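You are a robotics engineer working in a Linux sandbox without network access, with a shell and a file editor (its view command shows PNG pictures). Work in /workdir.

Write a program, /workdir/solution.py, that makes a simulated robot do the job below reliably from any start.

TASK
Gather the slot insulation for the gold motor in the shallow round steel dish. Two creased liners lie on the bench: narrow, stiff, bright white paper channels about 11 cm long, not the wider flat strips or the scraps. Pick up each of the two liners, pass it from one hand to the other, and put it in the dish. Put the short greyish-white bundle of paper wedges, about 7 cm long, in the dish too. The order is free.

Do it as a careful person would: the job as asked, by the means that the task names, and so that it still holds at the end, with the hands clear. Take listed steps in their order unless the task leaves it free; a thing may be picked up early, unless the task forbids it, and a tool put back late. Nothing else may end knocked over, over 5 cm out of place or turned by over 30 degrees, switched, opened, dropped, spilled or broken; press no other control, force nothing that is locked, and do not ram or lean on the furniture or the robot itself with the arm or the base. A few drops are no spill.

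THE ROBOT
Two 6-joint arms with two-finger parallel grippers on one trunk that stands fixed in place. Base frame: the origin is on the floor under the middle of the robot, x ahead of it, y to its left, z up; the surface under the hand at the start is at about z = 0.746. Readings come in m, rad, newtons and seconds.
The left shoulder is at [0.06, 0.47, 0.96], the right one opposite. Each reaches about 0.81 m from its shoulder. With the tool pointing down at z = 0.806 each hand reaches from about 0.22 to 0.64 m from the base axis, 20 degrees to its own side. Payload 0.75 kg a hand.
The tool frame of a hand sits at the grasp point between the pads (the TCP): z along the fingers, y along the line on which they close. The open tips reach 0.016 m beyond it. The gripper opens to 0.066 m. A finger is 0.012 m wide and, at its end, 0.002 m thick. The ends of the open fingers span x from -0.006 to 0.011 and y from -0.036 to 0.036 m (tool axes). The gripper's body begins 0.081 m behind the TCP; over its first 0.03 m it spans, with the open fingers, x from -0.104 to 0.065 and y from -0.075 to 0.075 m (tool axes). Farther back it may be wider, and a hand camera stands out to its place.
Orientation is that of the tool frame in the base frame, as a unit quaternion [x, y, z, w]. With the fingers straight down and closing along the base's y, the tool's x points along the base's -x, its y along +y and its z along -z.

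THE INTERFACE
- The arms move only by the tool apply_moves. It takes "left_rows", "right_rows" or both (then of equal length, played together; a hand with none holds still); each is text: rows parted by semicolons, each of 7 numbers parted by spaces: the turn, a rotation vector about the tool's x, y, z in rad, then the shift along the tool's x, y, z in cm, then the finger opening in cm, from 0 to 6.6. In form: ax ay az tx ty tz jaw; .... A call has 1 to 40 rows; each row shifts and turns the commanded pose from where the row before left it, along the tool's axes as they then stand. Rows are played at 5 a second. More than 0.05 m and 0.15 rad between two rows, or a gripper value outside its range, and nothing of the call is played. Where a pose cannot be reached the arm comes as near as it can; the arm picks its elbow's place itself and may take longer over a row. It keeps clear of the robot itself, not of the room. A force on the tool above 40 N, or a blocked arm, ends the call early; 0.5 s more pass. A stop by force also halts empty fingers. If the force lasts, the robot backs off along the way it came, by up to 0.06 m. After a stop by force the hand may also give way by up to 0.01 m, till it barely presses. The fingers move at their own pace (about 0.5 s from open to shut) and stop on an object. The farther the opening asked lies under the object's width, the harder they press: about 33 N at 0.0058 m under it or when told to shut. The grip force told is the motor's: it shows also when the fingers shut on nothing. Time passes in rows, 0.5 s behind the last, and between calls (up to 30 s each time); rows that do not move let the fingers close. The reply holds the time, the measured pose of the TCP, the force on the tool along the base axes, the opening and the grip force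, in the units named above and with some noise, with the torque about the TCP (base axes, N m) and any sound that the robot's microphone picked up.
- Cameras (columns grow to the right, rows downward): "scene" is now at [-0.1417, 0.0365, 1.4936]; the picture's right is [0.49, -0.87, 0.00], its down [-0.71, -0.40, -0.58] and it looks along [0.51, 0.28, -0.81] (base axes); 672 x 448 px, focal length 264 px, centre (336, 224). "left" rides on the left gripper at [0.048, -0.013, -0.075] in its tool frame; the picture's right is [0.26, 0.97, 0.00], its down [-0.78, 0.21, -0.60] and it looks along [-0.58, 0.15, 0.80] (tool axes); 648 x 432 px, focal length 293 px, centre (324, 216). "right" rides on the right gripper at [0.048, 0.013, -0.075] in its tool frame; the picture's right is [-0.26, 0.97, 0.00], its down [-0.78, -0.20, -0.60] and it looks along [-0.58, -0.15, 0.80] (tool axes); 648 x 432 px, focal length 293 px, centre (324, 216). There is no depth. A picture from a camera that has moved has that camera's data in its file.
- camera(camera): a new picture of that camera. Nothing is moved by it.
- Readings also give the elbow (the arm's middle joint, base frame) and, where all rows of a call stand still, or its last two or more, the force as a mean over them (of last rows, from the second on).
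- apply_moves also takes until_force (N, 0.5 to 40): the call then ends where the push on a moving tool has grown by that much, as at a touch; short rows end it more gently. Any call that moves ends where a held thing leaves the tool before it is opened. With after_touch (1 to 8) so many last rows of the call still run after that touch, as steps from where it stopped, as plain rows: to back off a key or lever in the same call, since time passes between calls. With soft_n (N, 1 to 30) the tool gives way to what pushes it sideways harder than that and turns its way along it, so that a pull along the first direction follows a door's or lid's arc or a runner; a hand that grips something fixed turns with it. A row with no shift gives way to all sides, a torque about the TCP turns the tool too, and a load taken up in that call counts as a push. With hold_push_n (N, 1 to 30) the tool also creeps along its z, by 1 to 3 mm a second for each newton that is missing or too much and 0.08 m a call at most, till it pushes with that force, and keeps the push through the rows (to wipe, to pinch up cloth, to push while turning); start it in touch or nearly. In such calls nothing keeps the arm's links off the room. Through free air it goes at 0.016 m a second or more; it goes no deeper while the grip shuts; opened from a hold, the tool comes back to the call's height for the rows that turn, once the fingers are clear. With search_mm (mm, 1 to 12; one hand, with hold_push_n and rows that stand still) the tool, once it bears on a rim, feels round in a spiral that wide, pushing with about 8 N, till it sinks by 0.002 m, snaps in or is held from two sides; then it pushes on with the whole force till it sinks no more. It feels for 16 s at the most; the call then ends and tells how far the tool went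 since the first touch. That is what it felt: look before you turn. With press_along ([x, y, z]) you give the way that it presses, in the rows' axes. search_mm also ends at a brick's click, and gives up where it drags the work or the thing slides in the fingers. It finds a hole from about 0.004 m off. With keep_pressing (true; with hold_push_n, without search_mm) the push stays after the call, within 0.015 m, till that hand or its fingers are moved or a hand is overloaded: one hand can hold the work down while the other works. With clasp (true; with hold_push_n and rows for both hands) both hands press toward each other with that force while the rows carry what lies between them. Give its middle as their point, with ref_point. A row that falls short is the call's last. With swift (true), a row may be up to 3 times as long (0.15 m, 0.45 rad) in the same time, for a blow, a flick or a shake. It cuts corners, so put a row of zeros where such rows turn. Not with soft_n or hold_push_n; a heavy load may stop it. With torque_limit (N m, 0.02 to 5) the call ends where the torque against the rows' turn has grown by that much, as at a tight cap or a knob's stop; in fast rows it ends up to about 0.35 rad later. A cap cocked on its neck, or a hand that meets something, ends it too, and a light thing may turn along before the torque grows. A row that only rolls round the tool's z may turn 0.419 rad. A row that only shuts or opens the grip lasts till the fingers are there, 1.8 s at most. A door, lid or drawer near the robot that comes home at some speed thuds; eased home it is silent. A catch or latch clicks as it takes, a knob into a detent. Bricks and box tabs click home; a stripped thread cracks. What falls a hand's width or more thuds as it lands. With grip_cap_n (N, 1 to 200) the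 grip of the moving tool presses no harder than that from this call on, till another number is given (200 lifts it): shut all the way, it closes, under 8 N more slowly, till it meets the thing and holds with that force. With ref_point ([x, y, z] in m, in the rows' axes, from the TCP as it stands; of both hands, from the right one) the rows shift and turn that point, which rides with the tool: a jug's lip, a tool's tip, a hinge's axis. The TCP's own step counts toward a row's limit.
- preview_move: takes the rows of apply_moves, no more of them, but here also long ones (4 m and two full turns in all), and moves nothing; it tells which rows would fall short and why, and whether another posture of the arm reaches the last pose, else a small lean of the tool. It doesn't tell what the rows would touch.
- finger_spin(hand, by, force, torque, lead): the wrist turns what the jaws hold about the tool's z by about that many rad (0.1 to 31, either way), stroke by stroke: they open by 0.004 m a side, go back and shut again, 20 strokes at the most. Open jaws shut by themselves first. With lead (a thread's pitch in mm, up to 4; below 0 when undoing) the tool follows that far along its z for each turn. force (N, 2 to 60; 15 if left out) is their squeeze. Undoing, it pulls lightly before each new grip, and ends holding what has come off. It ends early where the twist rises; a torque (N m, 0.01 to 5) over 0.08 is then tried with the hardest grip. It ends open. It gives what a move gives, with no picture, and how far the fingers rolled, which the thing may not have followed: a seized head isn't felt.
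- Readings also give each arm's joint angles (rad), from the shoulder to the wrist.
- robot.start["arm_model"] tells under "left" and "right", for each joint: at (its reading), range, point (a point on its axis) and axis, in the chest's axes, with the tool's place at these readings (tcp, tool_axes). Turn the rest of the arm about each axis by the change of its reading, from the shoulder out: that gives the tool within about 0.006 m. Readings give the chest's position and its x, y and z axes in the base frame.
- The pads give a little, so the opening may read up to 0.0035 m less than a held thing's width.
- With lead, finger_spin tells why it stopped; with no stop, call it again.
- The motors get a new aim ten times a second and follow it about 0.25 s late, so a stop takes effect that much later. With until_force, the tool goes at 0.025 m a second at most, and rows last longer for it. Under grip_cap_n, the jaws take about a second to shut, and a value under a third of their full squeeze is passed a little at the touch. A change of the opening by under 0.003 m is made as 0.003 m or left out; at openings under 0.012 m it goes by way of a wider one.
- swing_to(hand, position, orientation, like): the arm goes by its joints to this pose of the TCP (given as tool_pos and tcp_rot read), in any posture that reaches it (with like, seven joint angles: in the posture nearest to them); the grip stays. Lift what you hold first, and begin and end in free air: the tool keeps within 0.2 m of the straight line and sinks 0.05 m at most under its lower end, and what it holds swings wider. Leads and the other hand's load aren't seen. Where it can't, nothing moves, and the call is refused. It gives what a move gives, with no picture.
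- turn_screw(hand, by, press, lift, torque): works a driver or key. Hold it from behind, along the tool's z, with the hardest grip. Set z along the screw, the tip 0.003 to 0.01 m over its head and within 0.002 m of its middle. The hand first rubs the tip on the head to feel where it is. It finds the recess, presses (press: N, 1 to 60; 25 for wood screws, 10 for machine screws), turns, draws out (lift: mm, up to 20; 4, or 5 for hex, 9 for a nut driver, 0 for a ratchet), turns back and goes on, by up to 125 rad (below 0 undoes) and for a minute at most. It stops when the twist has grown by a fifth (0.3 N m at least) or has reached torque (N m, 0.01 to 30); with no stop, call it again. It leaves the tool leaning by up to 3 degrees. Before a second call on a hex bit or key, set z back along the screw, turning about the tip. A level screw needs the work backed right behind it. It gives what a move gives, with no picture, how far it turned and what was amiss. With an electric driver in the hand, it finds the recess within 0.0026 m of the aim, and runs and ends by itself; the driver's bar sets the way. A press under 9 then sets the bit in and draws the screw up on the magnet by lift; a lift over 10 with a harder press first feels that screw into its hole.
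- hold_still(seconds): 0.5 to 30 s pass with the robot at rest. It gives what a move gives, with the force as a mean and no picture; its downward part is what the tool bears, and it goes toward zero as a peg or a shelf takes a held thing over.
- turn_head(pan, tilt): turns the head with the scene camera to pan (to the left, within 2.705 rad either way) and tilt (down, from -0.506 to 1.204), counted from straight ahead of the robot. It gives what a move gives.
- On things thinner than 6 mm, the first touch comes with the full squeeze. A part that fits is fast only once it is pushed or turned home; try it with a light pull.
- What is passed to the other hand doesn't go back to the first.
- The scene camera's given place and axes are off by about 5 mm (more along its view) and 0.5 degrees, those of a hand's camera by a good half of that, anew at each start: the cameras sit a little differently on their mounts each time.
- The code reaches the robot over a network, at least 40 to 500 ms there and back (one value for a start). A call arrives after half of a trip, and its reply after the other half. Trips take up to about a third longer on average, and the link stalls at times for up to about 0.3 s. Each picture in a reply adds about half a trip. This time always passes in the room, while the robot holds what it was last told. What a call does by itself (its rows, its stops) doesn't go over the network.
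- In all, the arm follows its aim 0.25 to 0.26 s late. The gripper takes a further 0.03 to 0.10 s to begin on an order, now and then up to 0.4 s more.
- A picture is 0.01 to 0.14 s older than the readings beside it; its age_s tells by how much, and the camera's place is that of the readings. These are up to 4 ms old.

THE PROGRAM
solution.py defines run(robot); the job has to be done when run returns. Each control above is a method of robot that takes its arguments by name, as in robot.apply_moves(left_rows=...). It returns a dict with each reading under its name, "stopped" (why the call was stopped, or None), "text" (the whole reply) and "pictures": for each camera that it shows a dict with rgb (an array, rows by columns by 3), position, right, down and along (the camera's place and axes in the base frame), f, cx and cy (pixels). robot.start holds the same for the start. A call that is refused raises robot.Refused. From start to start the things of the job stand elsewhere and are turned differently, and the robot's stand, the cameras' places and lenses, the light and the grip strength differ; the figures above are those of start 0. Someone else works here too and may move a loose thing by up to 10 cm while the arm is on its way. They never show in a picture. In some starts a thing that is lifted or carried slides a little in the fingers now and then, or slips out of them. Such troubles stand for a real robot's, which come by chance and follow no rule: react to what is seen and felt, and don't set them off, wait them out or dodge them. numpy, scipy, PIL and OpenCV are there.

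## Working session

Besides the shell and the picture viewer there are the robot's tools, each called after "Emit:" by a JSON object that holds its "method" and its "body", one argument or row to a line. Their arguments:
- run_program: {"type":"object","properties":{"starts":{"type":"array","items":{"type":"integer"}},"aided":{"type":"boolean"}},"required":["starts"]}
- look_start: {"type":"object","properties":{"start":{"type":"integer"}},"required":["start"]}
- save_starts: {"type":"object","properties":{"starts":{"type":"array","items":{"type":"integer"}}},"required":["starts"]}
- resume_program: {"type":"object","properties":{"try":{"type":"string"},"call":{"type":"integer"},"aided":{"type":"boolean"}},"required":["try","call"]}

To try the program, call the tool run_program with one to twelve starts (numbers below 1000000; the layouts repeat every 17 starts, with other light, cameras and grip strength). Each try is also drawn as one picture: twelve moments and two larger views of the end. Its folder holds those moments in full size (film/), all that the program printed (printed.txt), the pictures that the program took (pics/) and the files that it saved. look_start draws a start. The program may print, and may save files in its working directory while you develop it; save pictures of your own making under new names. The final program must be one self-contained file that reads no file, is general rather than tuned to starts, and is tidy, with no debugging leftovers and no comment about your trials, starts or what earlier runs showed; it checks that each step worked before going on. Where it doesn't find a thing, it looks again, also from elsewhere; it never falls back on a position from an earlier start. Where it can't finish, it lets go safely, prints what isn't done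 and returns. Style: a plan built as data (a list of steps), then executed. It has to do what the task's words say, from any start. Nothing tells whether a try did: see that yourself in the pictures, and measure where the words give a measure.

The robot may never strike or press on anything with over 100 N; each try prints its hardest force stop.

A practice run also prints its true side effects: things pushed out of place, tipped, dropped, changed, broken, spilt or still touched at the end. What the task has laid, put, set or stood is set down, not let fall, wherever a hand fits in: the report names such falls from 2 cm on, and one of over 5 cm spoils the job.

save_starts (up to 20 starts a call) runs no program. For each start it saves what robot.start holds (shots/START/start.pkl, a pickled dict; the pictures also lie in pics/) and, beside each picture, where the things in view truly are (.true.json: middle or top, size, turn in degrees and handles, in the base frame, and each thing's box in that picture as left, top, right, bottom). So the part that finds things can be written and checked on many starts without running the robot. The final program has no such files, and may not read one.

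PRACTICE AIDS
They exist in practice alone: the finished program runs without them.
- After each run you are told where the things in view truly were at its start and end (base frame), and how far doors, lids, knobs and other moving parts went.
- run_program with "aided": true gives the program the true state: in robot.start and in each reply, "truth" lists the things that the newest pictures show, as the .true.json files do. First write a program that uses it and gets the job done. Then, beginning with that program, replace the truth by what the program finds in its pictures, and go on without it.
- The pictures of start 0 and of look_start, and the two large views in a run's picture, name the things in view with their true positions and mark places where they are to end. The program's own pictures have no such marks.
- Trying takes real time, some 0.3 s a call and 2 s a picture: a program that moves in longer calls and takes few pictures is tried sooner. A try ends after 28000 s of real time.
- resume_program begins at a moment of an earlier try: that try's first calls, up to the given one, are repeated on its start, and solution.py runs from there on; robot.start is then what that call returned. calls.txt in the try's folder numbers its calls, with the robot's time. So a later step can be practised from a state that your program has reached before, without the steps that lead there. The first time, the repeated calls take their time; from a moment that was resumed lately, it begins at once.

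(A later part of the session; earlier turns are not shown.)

```bash
cd /workdir; cat src/50_scene.py src/60_choices.py
```

```text
# ---------------------------------------------------------------- the scene

@dataclass(eq=False)
class Thing:
    """One of the things to gather. `grip` is the true tool's pose in its frame while it is held."""
    shape: Bar
    pose: np.ndarray = None
    found: bool = False
    grip: np.ndarray = None
    passed_to: Arm = None
    in_dish: bool = False


GRIPPER_BODY = np.array([*product((-0.028, 0.028), np.linspace(-0.075, 0.075, 5), (-0.115, -0.081)),
                         *product((-0.104, -0.07), (-0.025, 0.025), (-0.14, -0.085)),
                         *product([0.065], (-0.03, 0.03), (-0.1, -0.072))])
LINK_RADIUS = 0.04


def arm_points(arm, posture, opening):
    """Points on the gripper and in the forearm, and how far the arm extends around each."""
    tool, elbow, wrist = arm.chain.place(posture)
    hand = carry(tool, np.vstack([*finger_points(opening), GRIPPER_BODY]))
    links = np.vstack([np.linspace(carry(tool, (0, 0, -0.13)), wrist, 3), np.linspace(wrist, elbow, 8)[1:]])
    return np.vstack([hand, links]), np.r_[np.zeros(len(hand)), np.full(len(links), LINK_RADIUS)]


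class Scene:
    """What is known of the bench, the things on it and the two arms."""

    def __init__(self, robot):
        self.link = Link(robot)
        self.arms = [Arm(self.link, "left"), Arm(self.link, "right")]
        self.things = [Thing(LINER), Thing(LINER), Thing(BUNDLE)]
        self.bench, self.bench_points = ROUGH_BENCH, []
        self.dish, self.can = None, None
        self.tried, self.goals, self.shunned = [], [], []

    def other(self, arm):
        return self.arms[arm is self.arms[0]]

    def holder(self, thing):
        return next((arm for arm in self.arms if arm.load is thing), None)

    def loose(self):
        return [thing for thing in self.things if not thing.in_dish and not self.holder(thing)]

    @property
    def middle(self):
        """The middle of the things seen on the bench; straight ahead while there are none."""
        return np.vstack(self.bench_points or [(0.4, 0, 0)]).mean(axis=0)[:2]

    def over_bench(self, point):
        """How far a point lies within the part of the bench on which things have been seen."""
        hull = cv2.convexHull(np.vstack(self.bench_points)[:, :2].astype(np.float32))
        return cv2.pointPolygonTest(hull, (float(point[0]), float(point[1])), True)

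    def room(self, points, radii=0.0, but=None):
        """The least distance from these points to the robot's plate and to what stands on the bench."""
        x, _, z = points.T
        distances = [solid_distance(x - PLATE_FRONT, z - PLATE_TOP) - PLATE_GUARD]
        if self.can is not None:
            beside = norm(points[:, :2] - self.can[:2], axis=1) - CAN_RADIUS
            distances.append(solid_distance(beside, z - self.bench - CAN_HEIGHT) - CAN_DOUBT)
        if self.dish is not None:
            distances.append(DISH.wall_distance(carry(inv(self.dish), points)) + LIGHT_ALLOWANCE)
        for thing in self.loose():
            if thing.found and thing is not but:
                distances.append(box_distance(carry(inv(thing.pose), points), thing.shape.half) + LIGHT_ALLOWANCE)
        return (np.min(distances, axis=0) - radii).min()

    def risk(self, arm, tool, opening, but=None):
        """How awkward a pose is: near the joints' ends, near obstacles or like one that led to a setback."""
        posture = arm.chain.solve(tool, spare=0.05)
        if posture is None:
            return np.inf
        points, radii = arm_points(arm, posture, opening)
        room = min(self.room(points, radii, but), carry(tool, GRIPPER_BODY)[:, 2].min() - self.bench)
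        likeness = sum(np.exp(-norm(np.divide(gap(tool, goal), (0.3, 0.2)))) for who, goal in self.shunned if who is arm)
        return dread(arm.chain.spare(posture), 0.16) + dread(room, 0.008) + RETRY_COST * likeness

    def path(self, arm, target):
        """Postures from here to a pose, joint by joint, arched as little as keeps the way clear."""
        begin, end = arm.posture, arm.chain.solve(target)
        if end is None:
            raise Setback(f"the {arm.side} hand does not reach that far")
        other = self.other(arm)
        others, other_radii = arm_points(other, other.posture, other.width)

        def room(posture):
            points, radii = arm_points(arm, posture, max(arm.opening, arm.width))
            if arm.load:
                load = carry(arm.chain.place(posture)[0] @ inv(arm.load.grip), arm.load.shape.points)
                points, radii = np.vstack([points, load]), np.r_[radii, np.zeros(len(load))]
            apart = (cdist(points, others) - radii[:, None] - other_radii).min()
            return min(self.room(points, radii), apart, (points[:, 2] - radii).min() - self.bench - CLUTTER_HEIGHT)

        needed = min(TRAVEL_ROOM, room(begin) - 0.005, room(end) - 0.005)
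        least_spare = min(arm.chain.spare(begin), 0) - 0.1
        for arch in np.arange(0, 0.9, 0.08):
            rows = int((np.abs(end - begin) / JOINT_PACE).max() + 2 * arch / JOINT_PACE[1]) + 3
            postures = [begin + share * (end - begin) - (0, 2 * arch * np.sqrt(share * (1 - share)), 0, 0, 0, 0)
                        for share in eased(rows)]
            if all(arm.chain.spare(posture) > least_spare and room(posture) >= needed for posture in postures):
                self.arch = arch  #DEV
                return postures
        raise Setback(f"there is no clear way for the {arm.side} hand")


def solid_distance(beside, above):
    """The distance to an upright solid from points that lie so far beside and above it."""
    return np.hypot(beside.clip(0), above.clip(0)) + np.maximum(beside, above).clip(None, 0)


def dread(margin, scale):
    """A cost that grows steeply as a margin is used up."""
    return 6 * np.exp(-margin / scale) if margin > 0 else np.inf


# ---------------------------------------------------------------- choosing poses

SAME_WAY, HALF_TURN, OVERTURN = np.eye(4), pose(turn=(0, 0, np.pi)), pose(turn=(0, np.pi, 0))

# Where a hand stands off from its working pose, to look or to clear the other hand.
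FAR_LOOK, NEAR_LOOK = pose((0.02, 0, -0.1)), pose((0.004, 0, -0.045))
TAKER_LOOK, DISH_LOOK = pose((0.032, 0, -0.07), (0, 0.26, 0)), pose((0.025, 0, -0.17))
BACK_OFF = pose((0, 0, -0.075))

# Where along a bar the fingers may pinch it, the best first, and how they may lean along and across it.
MIDDLE_SPOTS, END_SPOTS, TAKE_SPOTS = (0.0, 0.012), (0.039, 0.046), (0.002, 0.014, 0.026)
PICK_LEANS = np.radians((0, 8, -8, 16, -16, 23, -23, 30, -30, -36, -41))
PICK_CANTS = np.radians((0, 6, -6, 12, -12))
TAKE_LEANS = np.radians((-15, -20, -24, -28, -32, -36))
USUAL_LEAN, TAKE_DEPTH = np.radians(-20), 0.009

# How much wider than a thing the fingers open around it.
PICK_ROOM, TAKE_ROOM, RELEASE_ROOM = 0.014, 0.022, 0.008

LINER_SPACING, DISH_TILTS, LEDGE_INSET = 0.022, (0.0, 0.1, 0.2), 0.016


class Choice(NamedTuple):
    cost: float = np.inf
    option: object = None


def cheapest(options, further_cost):
    """The best of some pairs of cost and option, working out further costs only where they may matter."""
    best = Choice()
    for cost, option in sorted(options, key=itemgetter(0)):
        if cost >= best.cost:
            break
        cost += further_cost(option)
        if cost < best.cost:
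            best = Choice(cost, option)
    return best


def required(choice, what):
    if choice.option is None:
        raise Setback(f"there is no safe pose to {what}")
    return choice.option


def pinch(along, depth, lean):
    """The tool in a bar's frame, leant along it, with the tips `depth` past a point on its axis."""
    return pose((along, 0, 0), (0, lean, 0)) @ pose((0, 0, depth)) @ pose(-FINGER_TIP)


def low_pinch(shape, along, lean):
    """The pinch whose tips are level with a lying bar's underside."""
    return pinch(along, shape.half[2] / np.cos(lean) - 0.005 * abs(np.tan(lean)), lean)


def lean_cost(lean):
    return (lean / 0.55) ** 2


def overhang(shape, grip, opening):
    """How far the lowest corner of the fingers lies under a thing's underside."""
    return carry(grip, finger_points(opening))[..., 2].max() - shape.half[2]


def pinch_spots(shape, destination):
    """A liner that is still to be passed is held by one end, all else near its middle."""
    if shape is BUNDLE or destination is place_in_dish:
        return MIDDLE_SPOTS
    return END_SPOTS[1:] if destination is place_on_ledge else END_SPOTS


def grip_to_pick(scene, arm, thing, destination, like=None, skew=SAME_WAY):
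    """The best grip in which to pick a thing up for a destination; with `like`, the best close to that one."""
    width, options = 2 * thing.shape.half[1], []
    for (rank, along), lean in product(enumerate(pinch_spots(thing.shape, destination)), PICK_LEANS):
        for end, cant in product((SAME_WAY, HALF_TURN), PICK_CANTS):
            grip = end @ pose(turn=(cant, 0, 0)) @ low_pinch(thing.shape, along, lean)
            if like is None or gap(like, grip)[1] < 0.3:
                options.append((0.4 * rank + lean_cost(lean) + 10 * abs(cant), (grip, along, lean)))

    @cache
    def onward(along, lean):
        return destination(scene, arm, thing, low_pinch(thing.shape, along, lean)).cost if destination else 0.0

    def risk(option):
        tool = thing.pose @ option[0] @ inv(skew)
        stages = [(tool, width + PICK_ROOM), (raised(tool, LIFT), width)]
        stages += [(tool @ FAR_LOOK, FULL_OPENING)] * (like is None)
        worst = max(scene.risk(arm, *stage, but=thing) for stage in stages)
        return worst + 0.1 * gap(arm.ahead, tool)[1] + onward(*option[1:]) if worst < np.inf else worst

    best = cheapest(options, risk)
    return best._replace(option=best.option and best.option[0])


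def set_down_risk(scene, arm, thing, tool):
    opening = 2 * thing.shape.half[1] + RELEASE_ROOM
    return max(scene.risk(arm, raised(tool, height), opening, but=thing) for height in (0, LIFT))


def place_in_dish(scene, arm, thing, grip=None):
    """The best place for a thing in the dish's frame: the liners side by side, else on top of what is there."""
    grip = thing.grip if grip is None else grip
    shape, inside = thing.shape, [other for other in scene.things if other.in_dish]
    top = min((other.pose[2, 3] - other.shape.half[2] for other in inside), default=0.0)
    turns = [pose((0, 0, top - shape.half[2]), (0, 0, yaw)) for yaw in np.radians(range(0, 360, 10))]
    if shape is BUNDLE:
        rests = [(30 * along, turn @ pose((along, 0, 0))) for turn in turns for along in (0, 0.012)]
    elif not inside:
        rests = [(0.5 * (side == 0), turn @ pose((0, side * LINER_SPACING / 2, 0))) for turn in turns for side in (-1, 0, 1)]
    else:
        rests = [(1.5, turn) for turn in turns]
        if len(inside) == 1 and inside[0].shape is LINER and inside[0].pose[:2, 3].any():
            rests += [(0.0, HALF_TURN @ inside[0].pose @ end) for end in (SAME_WAY, HALF_TURN)]
    options = [(cost + 8 * tilt, rest @ pose((0, 0, -shape.half[0] * np.sin(tilt)), (0, -tilt, 0)))
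               for cost, rest in rests for tilt in DISH_TILTS]

    def risk(place):
        tool = scene.dish @ place @ grip
        tool = raised(tool, max(carry(place @ grip, finger_points(0))[..., 2].max(), 0))
        return 0.05 * gap(arm.ahead, tool)[1] + set_down_risk(scene, arm, thing, tool)

    return cheapest([entry for entry in options if arm.chain.reaches(scene.dish @ entry[1] @ grip)], risk)


def grip_to_take(scene, arm, thing):
    """The grip in which a hand best takes a liner over, for putting it in the dish afterwards."""
    options = [(0.4 * rank + lean_cost(lean - USUAL_LEAN), pinch(along, TAKE_DEPTH, lean))
               for rank, along in enumerate(TAKE_SPOTS) for lean in TAKE_LEANS]
    return cheapest(options, lambda grip: place_in_dish(scene, arm, thing, grip).cost)


def wrist_cost(arm, tool):
    """Small corrections need large turns of a wrist that is nearly straight."""
    posture = arm.chain.solve(tool)
    return np.inf if posture is None else dread(abs(posture[4]), 0.2) + 0.2 * posture[3] ** 2


def place_to_meet(scene, giver, thing, taking):
    """Where a liner is best handed over: level, over the bench, with the hands facing each other."""
    hands = [(giver, thing.grip, BACK_OFF), (scene.other(giver), OVERTURN @ taking, TAKER_LOOK)]
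    across, options = pose(turn=(giver.outward * np.pi / 2, 0, 0)), []
    for x, y, height in product(np.arange(0.26, 0.45, 0.04), np.arange(-0.2, 0.21, 0.05), (0.14, 0.18, 0.22, 0.26)):
        cost = 3 * height + 15 * np.clip(0.03 - scene.over_bench((x, y)), 0, 0.2) + 10 * max(PLATE_FRONT + 0.14 - x, 0)
        cost += 10 * max(0.18 - norm(scene.dish[:2, 3] - (x, y)), 0)
        for yaw in np.radians(range(-45, 46, 15)):
            place = pose((x, y, scene.bench + height), (0, 0, yaw)) @ across
            options.append((cost + sum(wrist_cost(arm, place @ grip) for arm, grip, _ in hands), place))

    def risk(place):
        return sum(max(scene.risk(arm, raised(place @ grip @ stage, -0.015), FULL_OPENING)
                       for stage in (SAME_WAY, apart)) for arm, grip, apart in hands)

    return cheapest(options, risk)


def place_on_bench(scene, arm, thing, picker):
    """A free place on the bench for a held thing, from where the hand `picker` can pick it up."""
    shape, options = thing.shape, []
    usual = low_pinch(shape, pinch_spots(shape, None)[0], USUAL_LEAN)
    seen = np.vstack(scene.bench_points)
    for x, y in product(*[np.arange(low, high, 0.025) for low, high in zip(seen.min(axis=0)[:2], seen.max(axis=0))]):
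        within = scene.over_bench((x, y))
        for yaw in np.radians(range(0, 360, 15)) if within > -0.005 else ():
            place = lying((x, y, scene.bench + shape.half[2]), yaw)
            if arm.chain.reaches(place @ thing.grip):
                room = scene.room(carry(place, shape.points), but=thing)
                options.append((dread(room, 0.02) + 10 * max(0.03 - within, 0), place))

    def risk(place):
        again = min(set_down_risk(scene, picker, thing, place @ end @ usual) for end in (SAME_WAY, HALF_TURN))
        return again + set_down_risk(scene, arm, thing, place @ thing.grip) if again < np.inf else again

    return cheapest(options, risk)


def place_on_ledge(scene, arm, thing, grip=None):
    """A place for a liner on the robot's own plate, with the held end jutting out over the front edge."""
    grip = thing.grip if grip is None else grip
    middle = (PLATE_FRONT - LEDGE_INSET, 0, PLATE_TOP + LINER.half[2])
    options = [(0.0, lying(middle, yaw)) for yaw in (0, np.pi) if thing.shape is LINER]
    return cheapest(options, lambda place: set_down_risk(scene, arm, thing, place @ grip))


def vantage(scene, arm, tool, stand_off):
    """The pose from which to look before going down to `tool`, or as near to it as the arm gets."""
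    views = [(3 * share, blend(tool @ stand_off, raised(tool, LIFT), share)) for share in np.linspace(0, 1, 5)]
    return required(cheapest(views, lambda view: scene.risk(arm, view, arm.width)), "look from")
```

```bash
cd /workdir; cat src/70_steps.py
```

```text
# ---------------------------------------------------------------- finding the things

def head_view(scene, pan, tilt):
    scene.link.call("turn_head", pan=pan, tilt=tilt)
    return View(scene.link.picture("scene"))


def views_of_bench(scene):
    """Views from ever more places: the head's, also to each side past that arm, then the hands'."""
    yield head_view(scene, 0.0, 0.95)
    yield from (arm.view() for arm in scene.arms if arm.load)
    side = scene.link.robot.start["head pan, tilt"][0] if scene.dish is None else scene.middle[1]
    arms = sorted(scene.arms, key=lambda arm: -arm.outward * side)
    for arm in arms:
        arm.home = arm.aside
        go_home(scene, arm)
        yield head_view(scene, 0.75 * arm.outward, 0.8)
    for arm, turn in product(arms, (np.pi, 1.5, -1.5)):
        if not arm.load:
            x, y = scene.middle - arm.chain.shoulder[:2]
            travel(scene, arm, pose(arm.chain.shoulder, (0, 0, np.arctan2(y, x))) @ lying((0.4, 0, 0.04), turn))
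            view = arm.view()
            go_home(scene, arm)
            yield view


def assign(scene, shape, places):
    """Gives the places seen to the things of a shape that are sought, each as near as can be to where it was."""
    def count(place, others):
        return sum(gap(place, other)[0] < 0.02 for other in others)

    taken = [thing.pose for thing in scene.loose() if thing.found]
    places = [place for place in places if not count(place, taken) and count(place, scene.tried) < MOST_TRIES
              and DISH.rim_radius < gap(place, scene.dish)[0] < WORK_RADIUS]
    sought = [thing for thing in scene.loose() if thing.shape is shape and not thing.found]
    pairs = [(0.02 * rank + (0.0 if thing.pose is None else gap(thing.pose, place)[0]), rank, thing)
             for rank, place in enumerate(places) for thing in sought]
    used = set()
    for _, rank, thing in sorted(pairs, key=itemgetter(0)):
        if rank not in used and not thing.found:
            thing.pose, thing.found = places[rank], True
            scene.bench_points.append(carry(thing.pose, shape.points))
            used.add(rank)


def survey(scene):
    """Finds the dish, the can and whatever is still to be gathered. A liner on the robot's plate stays known."""
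    loaded, dish = any(arm.load for arm in scene.arms), None
    for thing in scene.loose():
        thing.found = thing.found and thing.pose[2, 3] > PLATE_TOP - 0.03
    for index, view in enumerate(views_of_bench(scene)):
        patches = pale_patches(view, scene.bench)
        dish = dish_among(patches, view, scene.bench, scene.dish) if dish is None else dish
        if dish is None:
            continue
        scene.dish = lying(dish[:3, 3], 0)
        scene.bench_points.append(dish[:3, 3])
        can = None if loaded or view.arm else find_can(view, scene.bench, dish)
        scene.can = scene.can if can is None else can
        for shape in LINER, BUNDLE:
            assign(scene, shape, bars_among(patches, shape))
        note("survey", index, "dish", scene.dish[:3, 3] * 1e3, "can", scene.can is not None and scene.can * 1e3, *[t.pose[:2, 3] * 1e3 if t.found else None for t in scene.loose()])  #DEV
        if loaded or all(thing.found for thing in scene.loose()) and (scene.can is not None or index >= 2):
            return
    if dish is None:
        raise Setback("the dish was not found")


# ---------------------------------------------------------------- the steps

def travel(scene, arm, target):
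    scene.goals.append((arm, target))
    arm.follow(scene.path(arm, target))
    note("travel", arm.side, "arch", scene.arch, "off", (arm.tool - target)[:3, 3] * 1e3, np.degrees(arm.posture))  #DEV


def go_home(scene, arm):
    if not arm.load:
        arm.opening = FULL_OPENING
    if gap(arm.tool, arm.home)[0] > 0.03:
        travel(scene, arm, arm.home)
        arm.swing(arm.home)


def get_ready(scene):
    """Takes both arms out of the head's view, and measures how their cameras sit."""
    for arm in scene.arms:
        arm.view(scene.link.robot.start["pictures"][arm.side])
        arm.swing(arm.home)
        arm.view()


def aim(track, relative):
    """The reading at which the true tool stands at `relative` on a tracked thing."""
    return track.pose @ relative @ inv(track.skew)


def reached(arm, track):
    """Where the true tool stands on a tracked thing."""
    return inv(track.pose) @ arm.tool @ track.skew


def look(arm, track):
    """Adds a view to a track, and insists that the thing is where it was."""
    reach, swing = (0.012, 0.04) if track.matches else (0.055, 0.2)
    view = arm.view()
    if arm.load:
        view.hide(carry(inv(arm.load.grip), arm.load.shape.points), 8)
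    seen = track.add(view, reach, swing * (track.shape is not DISH))
    if not seen:
        raise Setback(f"the {track.shape.name} is not where the {arm.side} hand looked for it")
    return view


def take_hold(arm, thing, grip):
    """Notes how the shut fingers hold a thing: they have centred it and squared it to themselves."""
    note("closed", arm.side, arm.width * 1e3, arm.link.readings[f"{arm.side}_grip_force"])  #DEV
    if not arm.holds(thing.shape):
        raise Setback(f"the {arm.side} hand missed the {thing.shape.name}")
    across = np.array([0, np.sign(grip[1, 1]), 0])
    ahead = grip[:3, 2] * (1, 0, 1)
    arm.load, thing.grip = thing, frame(grip[:3, 3] * (1, 0, 1), np.column_stack([np.cross(across, ahead), across, ahead]))
    if across[1] < 0:
        thing.grip = HALF_TURN @ thing.grip


def check_hold(arm):
    if not arm.holds(arm.load.shape):
        raise Setback(f"the {arm.load.shape.name} has left the {arm.side} hand")


def look_at_load(arm):
    """Sees how a liner lies in the fingers by now, as it may have slid. The bundle has room to spare."""
    check_hold(arm)
    thing = arm.load
    if thing.shape is LINER:
        view = arm.view()
        view.anchor = np.eye(4)
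        shape = LINER_BACK if thing.passed_to is arm else LINER
        track = Track(shape, inv(thing.grip), (0.008, 0.0003, 0.003), (0.04, 0.08, 0.02), skew_doubt=0.003)
        if track.add(view, 0.012) and track.support > SURE_SUPPORT:
            thing.grip = inv(track.pose)


def pick_up(scene, arm, thing, destination):
    """Hovers over a thing, homes in on it by the hand's camera, goes down around it, grips and lifts."""
    shape, what = thing.shape, f"pick up the {thing.shape.name}"
    grip = required(grip_to_pick(scene, arm, thing, destination), what)
    scene.tried.append(thing.pose)
    travel(scene, arm, thing.pose @ grip @ FAR_LOOK)
    track = Track(shape, thing.pose, (0.02, 0.02, 0.012), (0.03, 0.025, 0.1))
    look(arm, track)
    arm.opening = 2 * shape.half[1] + PICK_ROOM
    arm.settle(aim(track, grip @ NEAR_LOOK), tolerance=0.006)
    look(arm, track)
    thing.pose = track.pose
    grip = required(grip_to_pick(scene, arm, thing, destination, grip, track.skew), what)
    down = pose((0, 0, -overhang(shape, grip, arm.opening))) @ grip
    for _ in range(3):
        arm.settle(raised(aim(track, down), 0.03), tolerance=0.006)
        arm.sink(aim(track, down), 2 * shape.half[2] + 0.006)
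        look(arm, track)
        arm.lower(aim(track, down))
        look(arm, track)
        note("touch", (reached(arm, track) - down)[:3, 3] * 1e3, "grip", np.degrees(turn_between(np.eye(4), grip)))  #DEV
        if (np.abs(reached(arm, track) - down)[:3, 3] < (0.005, 0.4 * PICK_ROOM, shape.half[2])).all():
            break
    arm.grip(0.0)
    for _ in range(5):
        if arm.width > 2 * shape.half[1] + 0.002:
            arm.play([raised(arm.command, 0.002)] * 4)
    take_hold(arm, thing, reached(arm, track))
    arm.line(raised(arm.tool, LIFT), pace=0.015)
    check_hold(arm)


def hand_over(scene, taker, thing):
    """The giver holds a liner out; the taker homes in on its middle and grips; the giver lets go."""
    giver = scene.other(taker)
    grip = required(grip_to_take(scene, taker, thing), "take the liner over")
    place = required(place_to_meet(scene, giver, thing, grip), "hand the liner over")
    note("meet", place[:3, 3] * 1e3, np.degrees(heading(place)), "lean", np.degrees(np.arcsin(-grip[2, 0])))  #DEV
    travel(scene, giver, place @ thing.grip)
    offered = giver.tool @ inv(thing.grip) @ OVERTURN
    travel(scene, taker, offered @ grip @ TAKER_LOOK)
    track = Track(LINER_BACK, offered, (0.02,) * 3, (0.07, 0.07, 0.07))
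    look(taker, track)
    taker.opening = 2 * LINER.half[1] + TAKE_ROOM
    for stage, tolerance in (NEAR_LOOK, 0.005), (np.eye(4), 0.002):
        taker.settle(aim(track, grip @ stage), tolerance)
        look(taker, track)
    if gap(taker.tool, aim(track, grip))[0] > 0.0015:
        taker.settle(aim(track, grip), tolerance=0.0012)
    note("take", (inv(aim(track, grip)) @ taker.tool)[:3, 3] * 1e3, np.degrees(turn_between(aim(track, grip), taker.tool)))  #DEV
    taker.grip(0.0)
    take_hold(taker, thing, reached(taker, track))
    giver.load, thing.passed_to = None, taker
    giver.grip(2 * LINER.half[1] + TAKE_ROOM)
    giver.line(giver.tool @ BACK_OFF)
    go_home(scene, giver)
    check_hold(taker)


def release(scene, arm):
    """Opens just enough to let the load go, and takes the hand away."""
    arm.load = None
    arm.grip(arm.width + RELEASE_ROOM)
    arm.line(raised(arm.tool, LIFT), pace=0.012)
    arm.view()  #DEV
    go_home(scene, arm)


def home_in(arm, track, place, beyond):
    """Brings the load down to a place on a tracked thing, or till the hand touches. Tells where it got to."""
    thing = arm.load
    look(arm, track)
    look_at_load(arm)
    arm.settle(raised(aim(track, place @ thing.grip), 0.07), tolerance=0.005)
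    for height in 0.035, 0.018:
        look(arm, track)
        arm.sink(aim(track, place @ thing.grip), height)
    arm.lower(raised(aim(track, place @ thing.grip), -beyond))
    check_hold(arm)
    note("placed", (reached(arm, track) @ inv(thing.grip))[:3, 3] * 1e3, "wanted", place[:3, 3] * 1e3, np.degrees(arm.posture))  #DEV
    return (reached(arm, track) @ inv(thing.grip))[:3, 3]


def put_in_dish(scene, arm, thing):
    """Homes in on the dish by the hand's camera, lowers the thing till the hand touches, and lets go."""
    shape = thing.shape
    place = required(place_in_dish(scene, arm, thing), f"put the {shape.name} in the dish")
    travel(scene, arm, vantage(scene, arm, scene.dish @ place @ thing.grip, DISH_LOOK))
    middle = home_in(arm, Track(DISH, scene.dish, (0.02, 0.02, 0.012), (0.02, 0.02, 0.001)), place, beyond=0.01)
    if norm(middle - place[:3, 3]) > 0.018:
        raise Setback(f"the {shape.name} did not get down into the dish")
    resting = carry(place, shape.points)[:, 2].max() - shape.half[2]
    thing.pose, thing.in_dish = pose((*place[:2, 3], resting), (0, 0, heading(place))), True
    release(scene, arm)


def lay_on_bench(scene, arm, thing, picker):
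    """Lays a held thing back on the bench, within the reach of the hand that is to pick it up."""
    place = required(place_on_bench(scene, arm, thing, picker), f"lay the {thing.shape.name} down")
    note("lay", place[:3, 3] * 1e3, np.degrees(heading(place)))  #DEV
    travel(scene, arm, raised(place @ thing.grip, LIFT))
    arm.sink(place @ thing.grip, 0.03)
    arm.lower(raised(place @ thing.grip, -0.03))
    thing.pose = place
    release(scene, arm)


def lay_on_ledge(scene, arm, thing):
    """Lays a liner on the robot's plate, for when no part of the bench is within both hands' reach."""
    place = required(place_on_ledge(scene, arm, thing), f"lay the {thing.shape.name} down")
    travel(scene, arm, raised(place @ thing.grip, LIFT))
    edge = lying((PLATE_FRONT, 0, PLATE_TOP), 0)
    x, _, z = home_in(arm, Track(LEDGE, edge, (0.015, 0.001, 0.005), (0.005, 0.005, 0.02)), inv(edge) @ place, beyond=0)
    if x > -0.7 * LEDGE_INSET or z < -0.012:
        raise Setback("the liner did not get onto the robot's plate")
    thing.pose = place
    release(scene, arm)


def confirm(scene):
    """Looks over the bench once more: what lies beside the dish has not been gathered after all."""
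    patches = pale_patches(next(views_of_bench(scene)), scene.bench)
    for shape in LINER, BUNDLE:
        gathered = [thing for thing in scene.things if thing.shape is shape]
        for place in bars_among(patches, shape) if all(thing.in_dish for thing in gathered) else ():
            if DISH.rim_radius < gap(place, scene.dish)[0] < DISH.rim_radius + 0.12:
                gathered[-1].pose, gathered[-1].in_dish = place, False
                raise Setback(f"a {shape.name} lies beside the dish")


def back_off(scene, arm):
    """Takes a hand straight away from its work, opening it first if it is empty."""
    if not arm.load:
        arm.grip(max(arm.opening, arm.width + RELEASE_ROOM))
    if arm.tool[2, 2] < -0.5:
        ground = PLATE_TOP if arm.tool[0, 3] < PLATE_FRONT + 0.06 else scene.bench
        arm.play([raised(arm.command, height) for height in np.arange(0, ground + LIFT - arm.tool[2, 3], 0.015)])
    elif not arm.load:
        arm.line(arm.tool @ BACK_OFF)
    arm.swing(arm.command)


def withdraw(scene):
    """After a setback: notes what has been dropped, frees empty hands and takes them out of the way."""
    scene.link.call("hold_still", seconds=1.0)
    for arm in scene.arms:
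        if arm.load and not arm.holds(arm.load.shape):
            arm.load.pose, arm.load = lying((*arm.tool[:2, 3], scene.bench), 0), None
    for arm in sorted(scene.arms, key=lambda arm: bool(arm.load)):
        with suppress(Setback):
            back_off(scene, arm)
        if not arm.load:
            go_home(scene, arm)
```

```bash
cd /workdir; cat src/80_plan.py; cat dev/logwrap.py; cat dev/build.sh; cat dev/ed.py
```

```text
# ---------------------------------------------------------------- the plan

class Step(NamedTuple):
    action: Callable
    arguments: tuple = ()


# For each action that moves a thing: what chooses its pose, and which of the thing's poses that is.
CHOOSERS = {pick_up: (grip_to_pick, "grip"), hand_over: (grip_to_take, "grip"), put_in_dish: (place_in_dish, "pose"),
            lay_on_bench: (place_on_bench, "pose"), lay_on_ledge: (place_on_ledge, "pose")}


def ways_to_fetch(scene, arm, thing, destination):
    """Each way to get a thing into a hand: straight, or after the other hand has laid it within reach."""
    helper, pick = scene.other(arm), Step(pick_up, (arm, thing, destination))
    yield 0.0, [pick]
    if not thing.passed_to:
        yield DETOUR_COST, [Step(pick_up, (helper, thing, None)), Step(lay_on_bench, (helper, thing, arm)), pick]
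        yield 3 * DETOUR_COST, [Step(pick_up, (helper, thing, place_on_ledge)), Step(lay_on_ledge, (helper, thing)), pick]


def ways_to_gather(scene, thing):
    """Each way to get a thing into the dish, with what its detours cost. A liner is never passed back."""
    for arm in [thing.passed_to] if thing.passed_to else scene.arms:
        put = Step(put_in_dish, (arm, thing))
        if thing.shape is BUNDLE or thing.passed_to:
            for cost, steps in ways_to_fetch(scene, arm, thing, place_in_dish):
                yield cost / 2, steps + [put]
        if thing.shape is LINER:
            for cost, steps in ways_to_fetch(scene, scene.other(arm), thing, None):
                yield cost + 2 * DETOUR_COST * bool(thing.passed_to), steps + [Step(hand_over, (arm, thing)), put]


def best_way(scene, thing):
    """The cheapest way for a thing from where it is now, found by following it from choice to choice."""
    def foresee(steps):
        before, total = (thing.pose, thing.grip), 0.0
        for action, arguments in steps[:-1] or steps:
            chooser, outcome = CHOOSERS[action]
            cost, chosen = chooser(scene, *arguments)
            total += cost
            if chosen is None:
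                break
            setattr(thing, outcome, chosen)
        thing.pose, thing.grip = before
        return total

    holder, ways = scene.holder(thing), ways_to_gather(scene, thing)
    if holder:
        ways = [(cost, steps[1:]) for cost, steps in ways if steps[0].arguments[0] is holder]
    return cheapest(ways, foresee)


def laying_down(scene):
    """The steps that empty the hands safely."""
    return [Step(lay_on_bench, (arm, arm.load, arm)) if place_on_bench(scene, arm, arm.load, arm).cost < np.inf
            else Step(lay_on_ledge, (arm, arm.load)) for arm in scene.arms if arm.load]


def make_plan(scene):
    """The steps for all that can be done now: what is in a hand first, the bundle last."""
    remaining, plan = copy(scene), []
    while pending := [thing for thing in remaining.things if thing.found and not thing.in_dish]:
        ways = {thing: best_way(remaining, thing) for thing in pending}
        first = min(pending, key=lambda thing: (not scene.holder(thing), ways[thing].cost + 99 * (thing.shape is BUNDLE)))
        note("plan", scene.things.index(first), ways[first].cost)  #DEV
        plan += ways[first].option or (laying_down(scene) if scene.holder(first) else [])
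        remaining.things = [thing for thing in remaining.things if thing is not first]
    return plan


def execute(scene, plan):
    """Carries out a plan up to its first setback; tells whether it got through."""
    for step in plan:
        note(f"{scene.link.readings['time_s']:.0f}s", step.action.__name__, *[getattr(a, "side", None) or scene.things.index(a) for a in step.arguments[:2]])  #DEV
        scene.goals = []
        try:
            step.action(scene, *step.arguments)
        except Setback as setback:
            print(f"Setback in {step.action.__name__}: {setback}")
            note("SETBACK", setback)  #DEV
            scene.shunned += scene.goals
            return False
    return True


def run(robot):
    scene = Scene(robot)
    smooth, idle_rounds = execute(scene, [Step(get_ready)]), 0
    for _ in range(MOST_PLANS):
        smooth = execute(scene, [Step(withdraw)] * (not smooth) + [Step(survey)])
        if smooth:
            plan = make_plan(scene)
            idle_rounds = 0 if plan else idle_rounds + 1
            smooth = execute(scene, plan + [Step(confirm)])
        if idle_rounds == 2 or smooth and all(thing.in_dish for thing in scene.things):
            break
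    if not smooth:
        execute(scene, [Step(withdraw)])
        execute(scene, laying_down(scene))
    left = [thing.shape.name for thing in scene.things if not thing.in_dish]
    print(f"Not put in the dish: {', '.join(left)}." if left else "Both liners and the wedge bundle are in the dish.")




import pickle as _pickle, time as _time, sys as _sys, copy as _copy
_run = run; _adds = []; _log = []; _notes = []
def note(*a):
    with np.printoptions(precision=1, suppress=True, linewidth=200):
        _notes.append(f'{len(_log) - 1:3} ' + ' '.join(str(round(float(x), 2) if isinstance(x, (float, np.floating)) else x) for x in a))
def overlay(tr, text=''):
    view, support, state, doubt, n = tr.trace
    im = view.rgb[..., ::-1].astype(np.uint8).copy(); im[..., 0] = np.where(view.shown < .5, np.minimum(im[..., 0].astype(int) + 40, 255), im[..., 0])
    ms = tr.matches; tr.matches = ms[:n]; m, _ = tr.expect(state, view); tr.matches = ms
    for u in m.pixels.clip(-999, 999): cv2.circle(im, tuple((u * 16).round().astype(int)), 18, (0, 0, 255), -1, cv2.LINE_AA, 4)
    cv2.putText(im, f'{text} {support:.2f}', (5, im.shape[0] - 8), 0, .8, (0, 255, 255), 2); return im
def describe(t, seen):
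    view, support, state, doubt, n = t.trace
    return (t.shape.name[:5], "ok" if seen else "NO", support, "d", state[:3] * 1e3, "r", np.degrees(state[3:6]), "skew", np.degrees(state[6:9]), "sz", state[9:11] * 100, "play", state[-3:] * 1e3)
_vinit = View.__init__
def _vi(s, picture, arm=None, *a, **k):
    _vinit(s, picture, arm, *a, **k)
    s.meta = arm and dict(call=len(_log) - 1, side=arm.side, mount=arm.mount, mount_error=arm.mount_error, mount_support=arm.mount_support, width=arm.width, load=arm.load and (arm.load.shape.name, arm.load.grip))
View.__init__ = _vi
_tadd = Track.add
def _ta(t, view, *a, **k):
    first = not hasattr(t, 'number')
    if first: t.number = len(_adds); t.doubt0 = t.doubt.copy()
    seen = _tadd(t, view, *a, **k)
    callers = [_sys._getframe(i).f_code.co_name for i in (1, 2, 3)]
    if view.meta and 'dish_among' not in callers:
        _adds.append(dict(track=t.number, shape=t.shape.name, guess=t.guess, doubt=t.doubt0, args=(a, k), callers=callers, seen=seen, state=t.trace[2], support=t.trace[1], **view.meta))
        cv2.imwrite(f"ov{len(_adds):03}.jpg", overlay(t, f"{len(_adds)} {view.meta['side']}"))
        note(f"#{len(_adds)}", *describe(t, seen))
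    return seen
Track.add = _ta
class _Logged:
    def __init__(s, robot):
        s._r = robot; s.Refused = robot.Refused; s.start = robot.start; _log.append(('start', {}, robot.start))
    def __getattr__(s, name):
        def call(**k):
            try: r = getattr(s._r, name)(**k)
            except s.Refused as e:
                _log.append((name, k, str(e))); raise
            _log.append((name, k, r)); return r
        return call
def run(robot):
    del _adds[:], _log[:], _notes[:]
    try: _run(_Logged(robot))
    finally:
        _pickle.dump(_log, open('log.pkl', 'wb')); _pickle.dump(_adds, open('adds.pkl', 'wb')); open('notes.txt', 'w').write('\n'.join(_notes) + '\n')
#!/bin/bash
cd /workdir; cat src/*.py dev/logwrap.py > solution.py; python3 -m py_compile solution.py
def sub(f,a,b,n=1):
    s=open('/workdir/src/'+f).read(); assert a in s,(f,a); open('/workdir/src/'+f,'w').write(s.replace(a,b,n))
def func(f,name,new):
    import re
    s=open('/workdir/src/'+f).read(); m=re.search(rf'^(def|class) {name}\b.*?(?=^\S|\Z)',s,re.S|re.M); assert m,name
    open('/workdir/src/'+f,'w').write(s[:m.start()]+(new.strip('\n')+'\n\n\n' if new else '')+s[m.end():])
```

```bash
cd /workdir; ls; ls runs 2>/dev/null | tail -30; cat dev/lib.py dev/replay.py dev/rerun.py dev/t_survey.py dev/calls.py dev/ov.py dev/mont.py
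```

```text
__pycache__
bak
dev
ls_truth.py
pics
runs
shots
solution.py
src
start0
009_start2
009_start3
009_start7
009_start9
010_start108
010_start110
010_start112
010_start113
010_start114
010_start118
014_start17
014_start23
015_start18
015_start21
015_start22
015_start26
015_start27
015_start28
015_start32
015_start42
016_start17
016_start23
017_start2
017_start26
017_start3
017_start38
017_start39
017_start45
017_start49
017_start6
import glob,pickle,json,sys,time
exec(''.join(open(f).read() for f in sorted(glob.glob('/workdir/src/*.py'))))
np.set_printoptions(precision=1,suppress=True,linewidth=200)
class FakeRobot:
    Refused=RuntimeError
    def __init__(s,start): s.start=start
def tile(ims,f,cols=3,sc=.66):
    ims=[cv2.resize(i,(int(648*sc),int(432*sc)),interpolation=cv2.INTER_AREA) for i in ims]; ims+=[ims[0]*0]*(-len(ims)%cols)
    cv2.imwrite(f,np.vstack([np.hstack(ims[i:i+cols]) for i in range(0,len(ims),cols)]))
def note(*a): pass
from lib import *
import types
_w=open('/workdir/dev/logwrap.py').read()
exec(_w[_w.index('def overlay'):_w.index('_vinit =')])
SH={s.name:s for s in(LINER,BUNDLE,DISH)}
def load(run):
    d=glob.glob(f'/workdir/runs/{run}')[0]
    return pickle.load(open(d+'/log.pkl','rb')),pickle.load(open(d+'/adds.pkl','rb'))
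def pic(L,a): return L[a['call']][2]['pictures'][a['side']]
def mkarm(a): return types.SimpleNamespace(**{k:a[k] for k in('mount','mount_error','mount_support','width','side')})
def mkview(L,a):
    v=View(pic(L,a),mkarm(a))
    if a['callers'][0] in('check_hold','look_at_load'): v.anchor=np.eye(4)
    elif a['load']: v.hide(carry(inv(a['load'][1]),SH[a['load'][0]].points),8)
    return v
def runs(*pats): return [d.split('/')[-2] for p in pats for d in sorted(glob.glob(f'/workdir/runs/{p}/adds.pkl') or glob.glob(f'/workdir/runs/{p}*/adds.pkl'))]
def fmt(*a): return ' '.join(str(round(float(x),2) if isinstance(x,(float,np.floating)) else x) for x in a)
from lib import *
class Halt(BaseException): pass
class Replayed:
    Refused=type('Refused',(Exception,),{})
    def __init__(s,run,until=10**9):
        s.L=pickle.load(open(glob.glob(f'/workdir/runs/{run}')[0]+'/log.pkl','rb'));s.start=s.L[0][2];s.i=0;s.until=min(until,len(s.L)-1)
    def __getattr__(s,name):
        def call(**k):
            if s.i>=s.until: raise Halt
            s.i+=1;n,kk,r=s.L[s.i]
            if n!=name: print('diverged at',s.i,n,name);raise Halt
            if isinstance(r,str): raise s.Refused(r)
            return r
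        return call
_S=Scene.__init__
def _si(s,*a):
    global SC;SC=s;_S(s,*a)
Scene.__init__=_si
def upto(run_,until):
    try: run(Replayed(run_,until))
    except Halt: pass
    return SC
from lib import *
items=[(f'shot{s}',pickle.load(open(f'shots/{s}/start.pkl','rb'))['pictures']['scene'],json.load(open(f'shots/{s}/pics/000_scene.true.json'))['things']) for s in range(17)]
for f in sorted(glob.glob('runs/005*/log.pkl')):
    r=pickle.load(open(f,'rb'))[-1][2];items.append((f[5:16],r['pictures']['scene'],r['truth']))
for n,p,tr in items:
    t0=time.time();v=View(p);P=pale_patches(v,.756);o=[n]
    def err(x,name):
        c=[np.array(t['centre'][:2]) for t in tr if name in t['name']]
        return 'none' if x is None else round(min([norm(x[:2]-k) for k in c],default=9)*1e3)
    o+=['L',[err(b[:3,3],'creased') for b in bars_among(P,LINER)],'B',[err(b[:3,3],'bundle') for b in bars_among(P,BUNDLE)]]
    d=dish_among(P,v,.75);o+=['D',err(None if d is None else d[:3,3],'dish'),'C',err(find_can(v,.75),'can'),round(float(find_can.score),2),round(time.time()-t0,1)]
    o+=[f'({q.length*1e3:.0f} {q.width*1e3:.0f} {q.whiteness:.2f} {q.tint:.2f} {q.cut_end})' for q in P if min(err(q.centre,'creased'),err(q.centre,'bundle'))<35]
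    print(*o)
for s in range(17):
    st=pickle.load(open(f'shots/{s}/start.pkl','rb'));o=[]
    for h in('left','right'):
        a=Arm(Link(FakeRobot(st)),h);e=measure_mount(View(st['pictures'][h],a),a);o.append(None if e is None else e*1e3)
    print(s,*o,end=' | ')
import sys,pickle,glob,numpy as np
L=pickle.load(open(glob.glob(f'runs/{sys.argv[1]}*/log.pkl')[0],'rb'))
np.set_printoptions(precision=1,suppress=True,linewidth=200)
for a in sys.argv[2:]:
    p=list(map(int,a.rstrip('t').split('-')))
    for i in range(p[0],min(p[-1]+1,len(L))):
        n,k,r=L[i]
        if isinstance(r,str): print(i,n,'REFUSED',r);continue
        if n=='camera': print(i,'camera',k['camera']);continue
        h='left' if 'left_rows' in k or k.get('hand')=='left' else 'right';rows=k.get(h+'_rows','').split(';')
        print(i,n,h,len(rows),rows[-1].split()[-1:] ,r['time_s'],np.array(r[h+'_tool_pos'])*1e3,'F',np.array(r[h+'_ft_force']),'w',r[h+'_grip_width'],r[h+'_grip_force'],r.get('stopped'))
        if a.endswith('t'): print('    ',[l for l in r['text'].split('\n') if not l.startswith(('left_','right_','chest','head','time'))])
import sys,glob,cv2,numpy as np
run=sys.argv[1];cols=int(sys.argv[2]);sc=float(sys.argv[3]);ns=[]
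for a in sys.argv[4:]:
    p=list(map(int,a.split('-')));ns+=range(p[0],p[-1]+1)
fs=sorted(glob.glob(f'runs/{run}*/**/ov*.jpg',recursive=True))
if ns: fs=[f for f in fs if int(f[-7:-4]) in ns]
ims=[cv2.resize(cv2.imread(f),(int(648*sc),int(432*sc)),interpolation=cv2.INTER_AREA) for f in fs];ims+=[ims[0]*0]*(-len(ims)%cols)
cv2.imwrite('pics/v.png',np.vstack([np.hstack(ims[i:i+cols]) for i in range(0,len(ims),cols)]))
import sys
from PIL import Image,ImageDraw
def mont(fs,out='pics/v.png',cols=2,sc=1):
    w,h=int(672*sc),int(448*sc)
    im=Image.new('RGB',(w*cols,h*((len(fs)+cols-1)//cols)))
    for i,f in enumerate(fs):
        a=Image.open(f).convert('RGB');a=a.resize((int(a.width*sc),int(a.height*sc)),Image.LANCZOS);ImageDraw.Draw(a).text((3,3),'/'.join(f.split('/')[-3:]),fill=(255,255,0));im.paste(a,(w*(i%cols),h*(i//cols)))
    im.save(out)
if __name__=='__main__': mont(sys.argv[3:],cols=int(sys.argv[1]),sc=float(sys.argv[2]))
```

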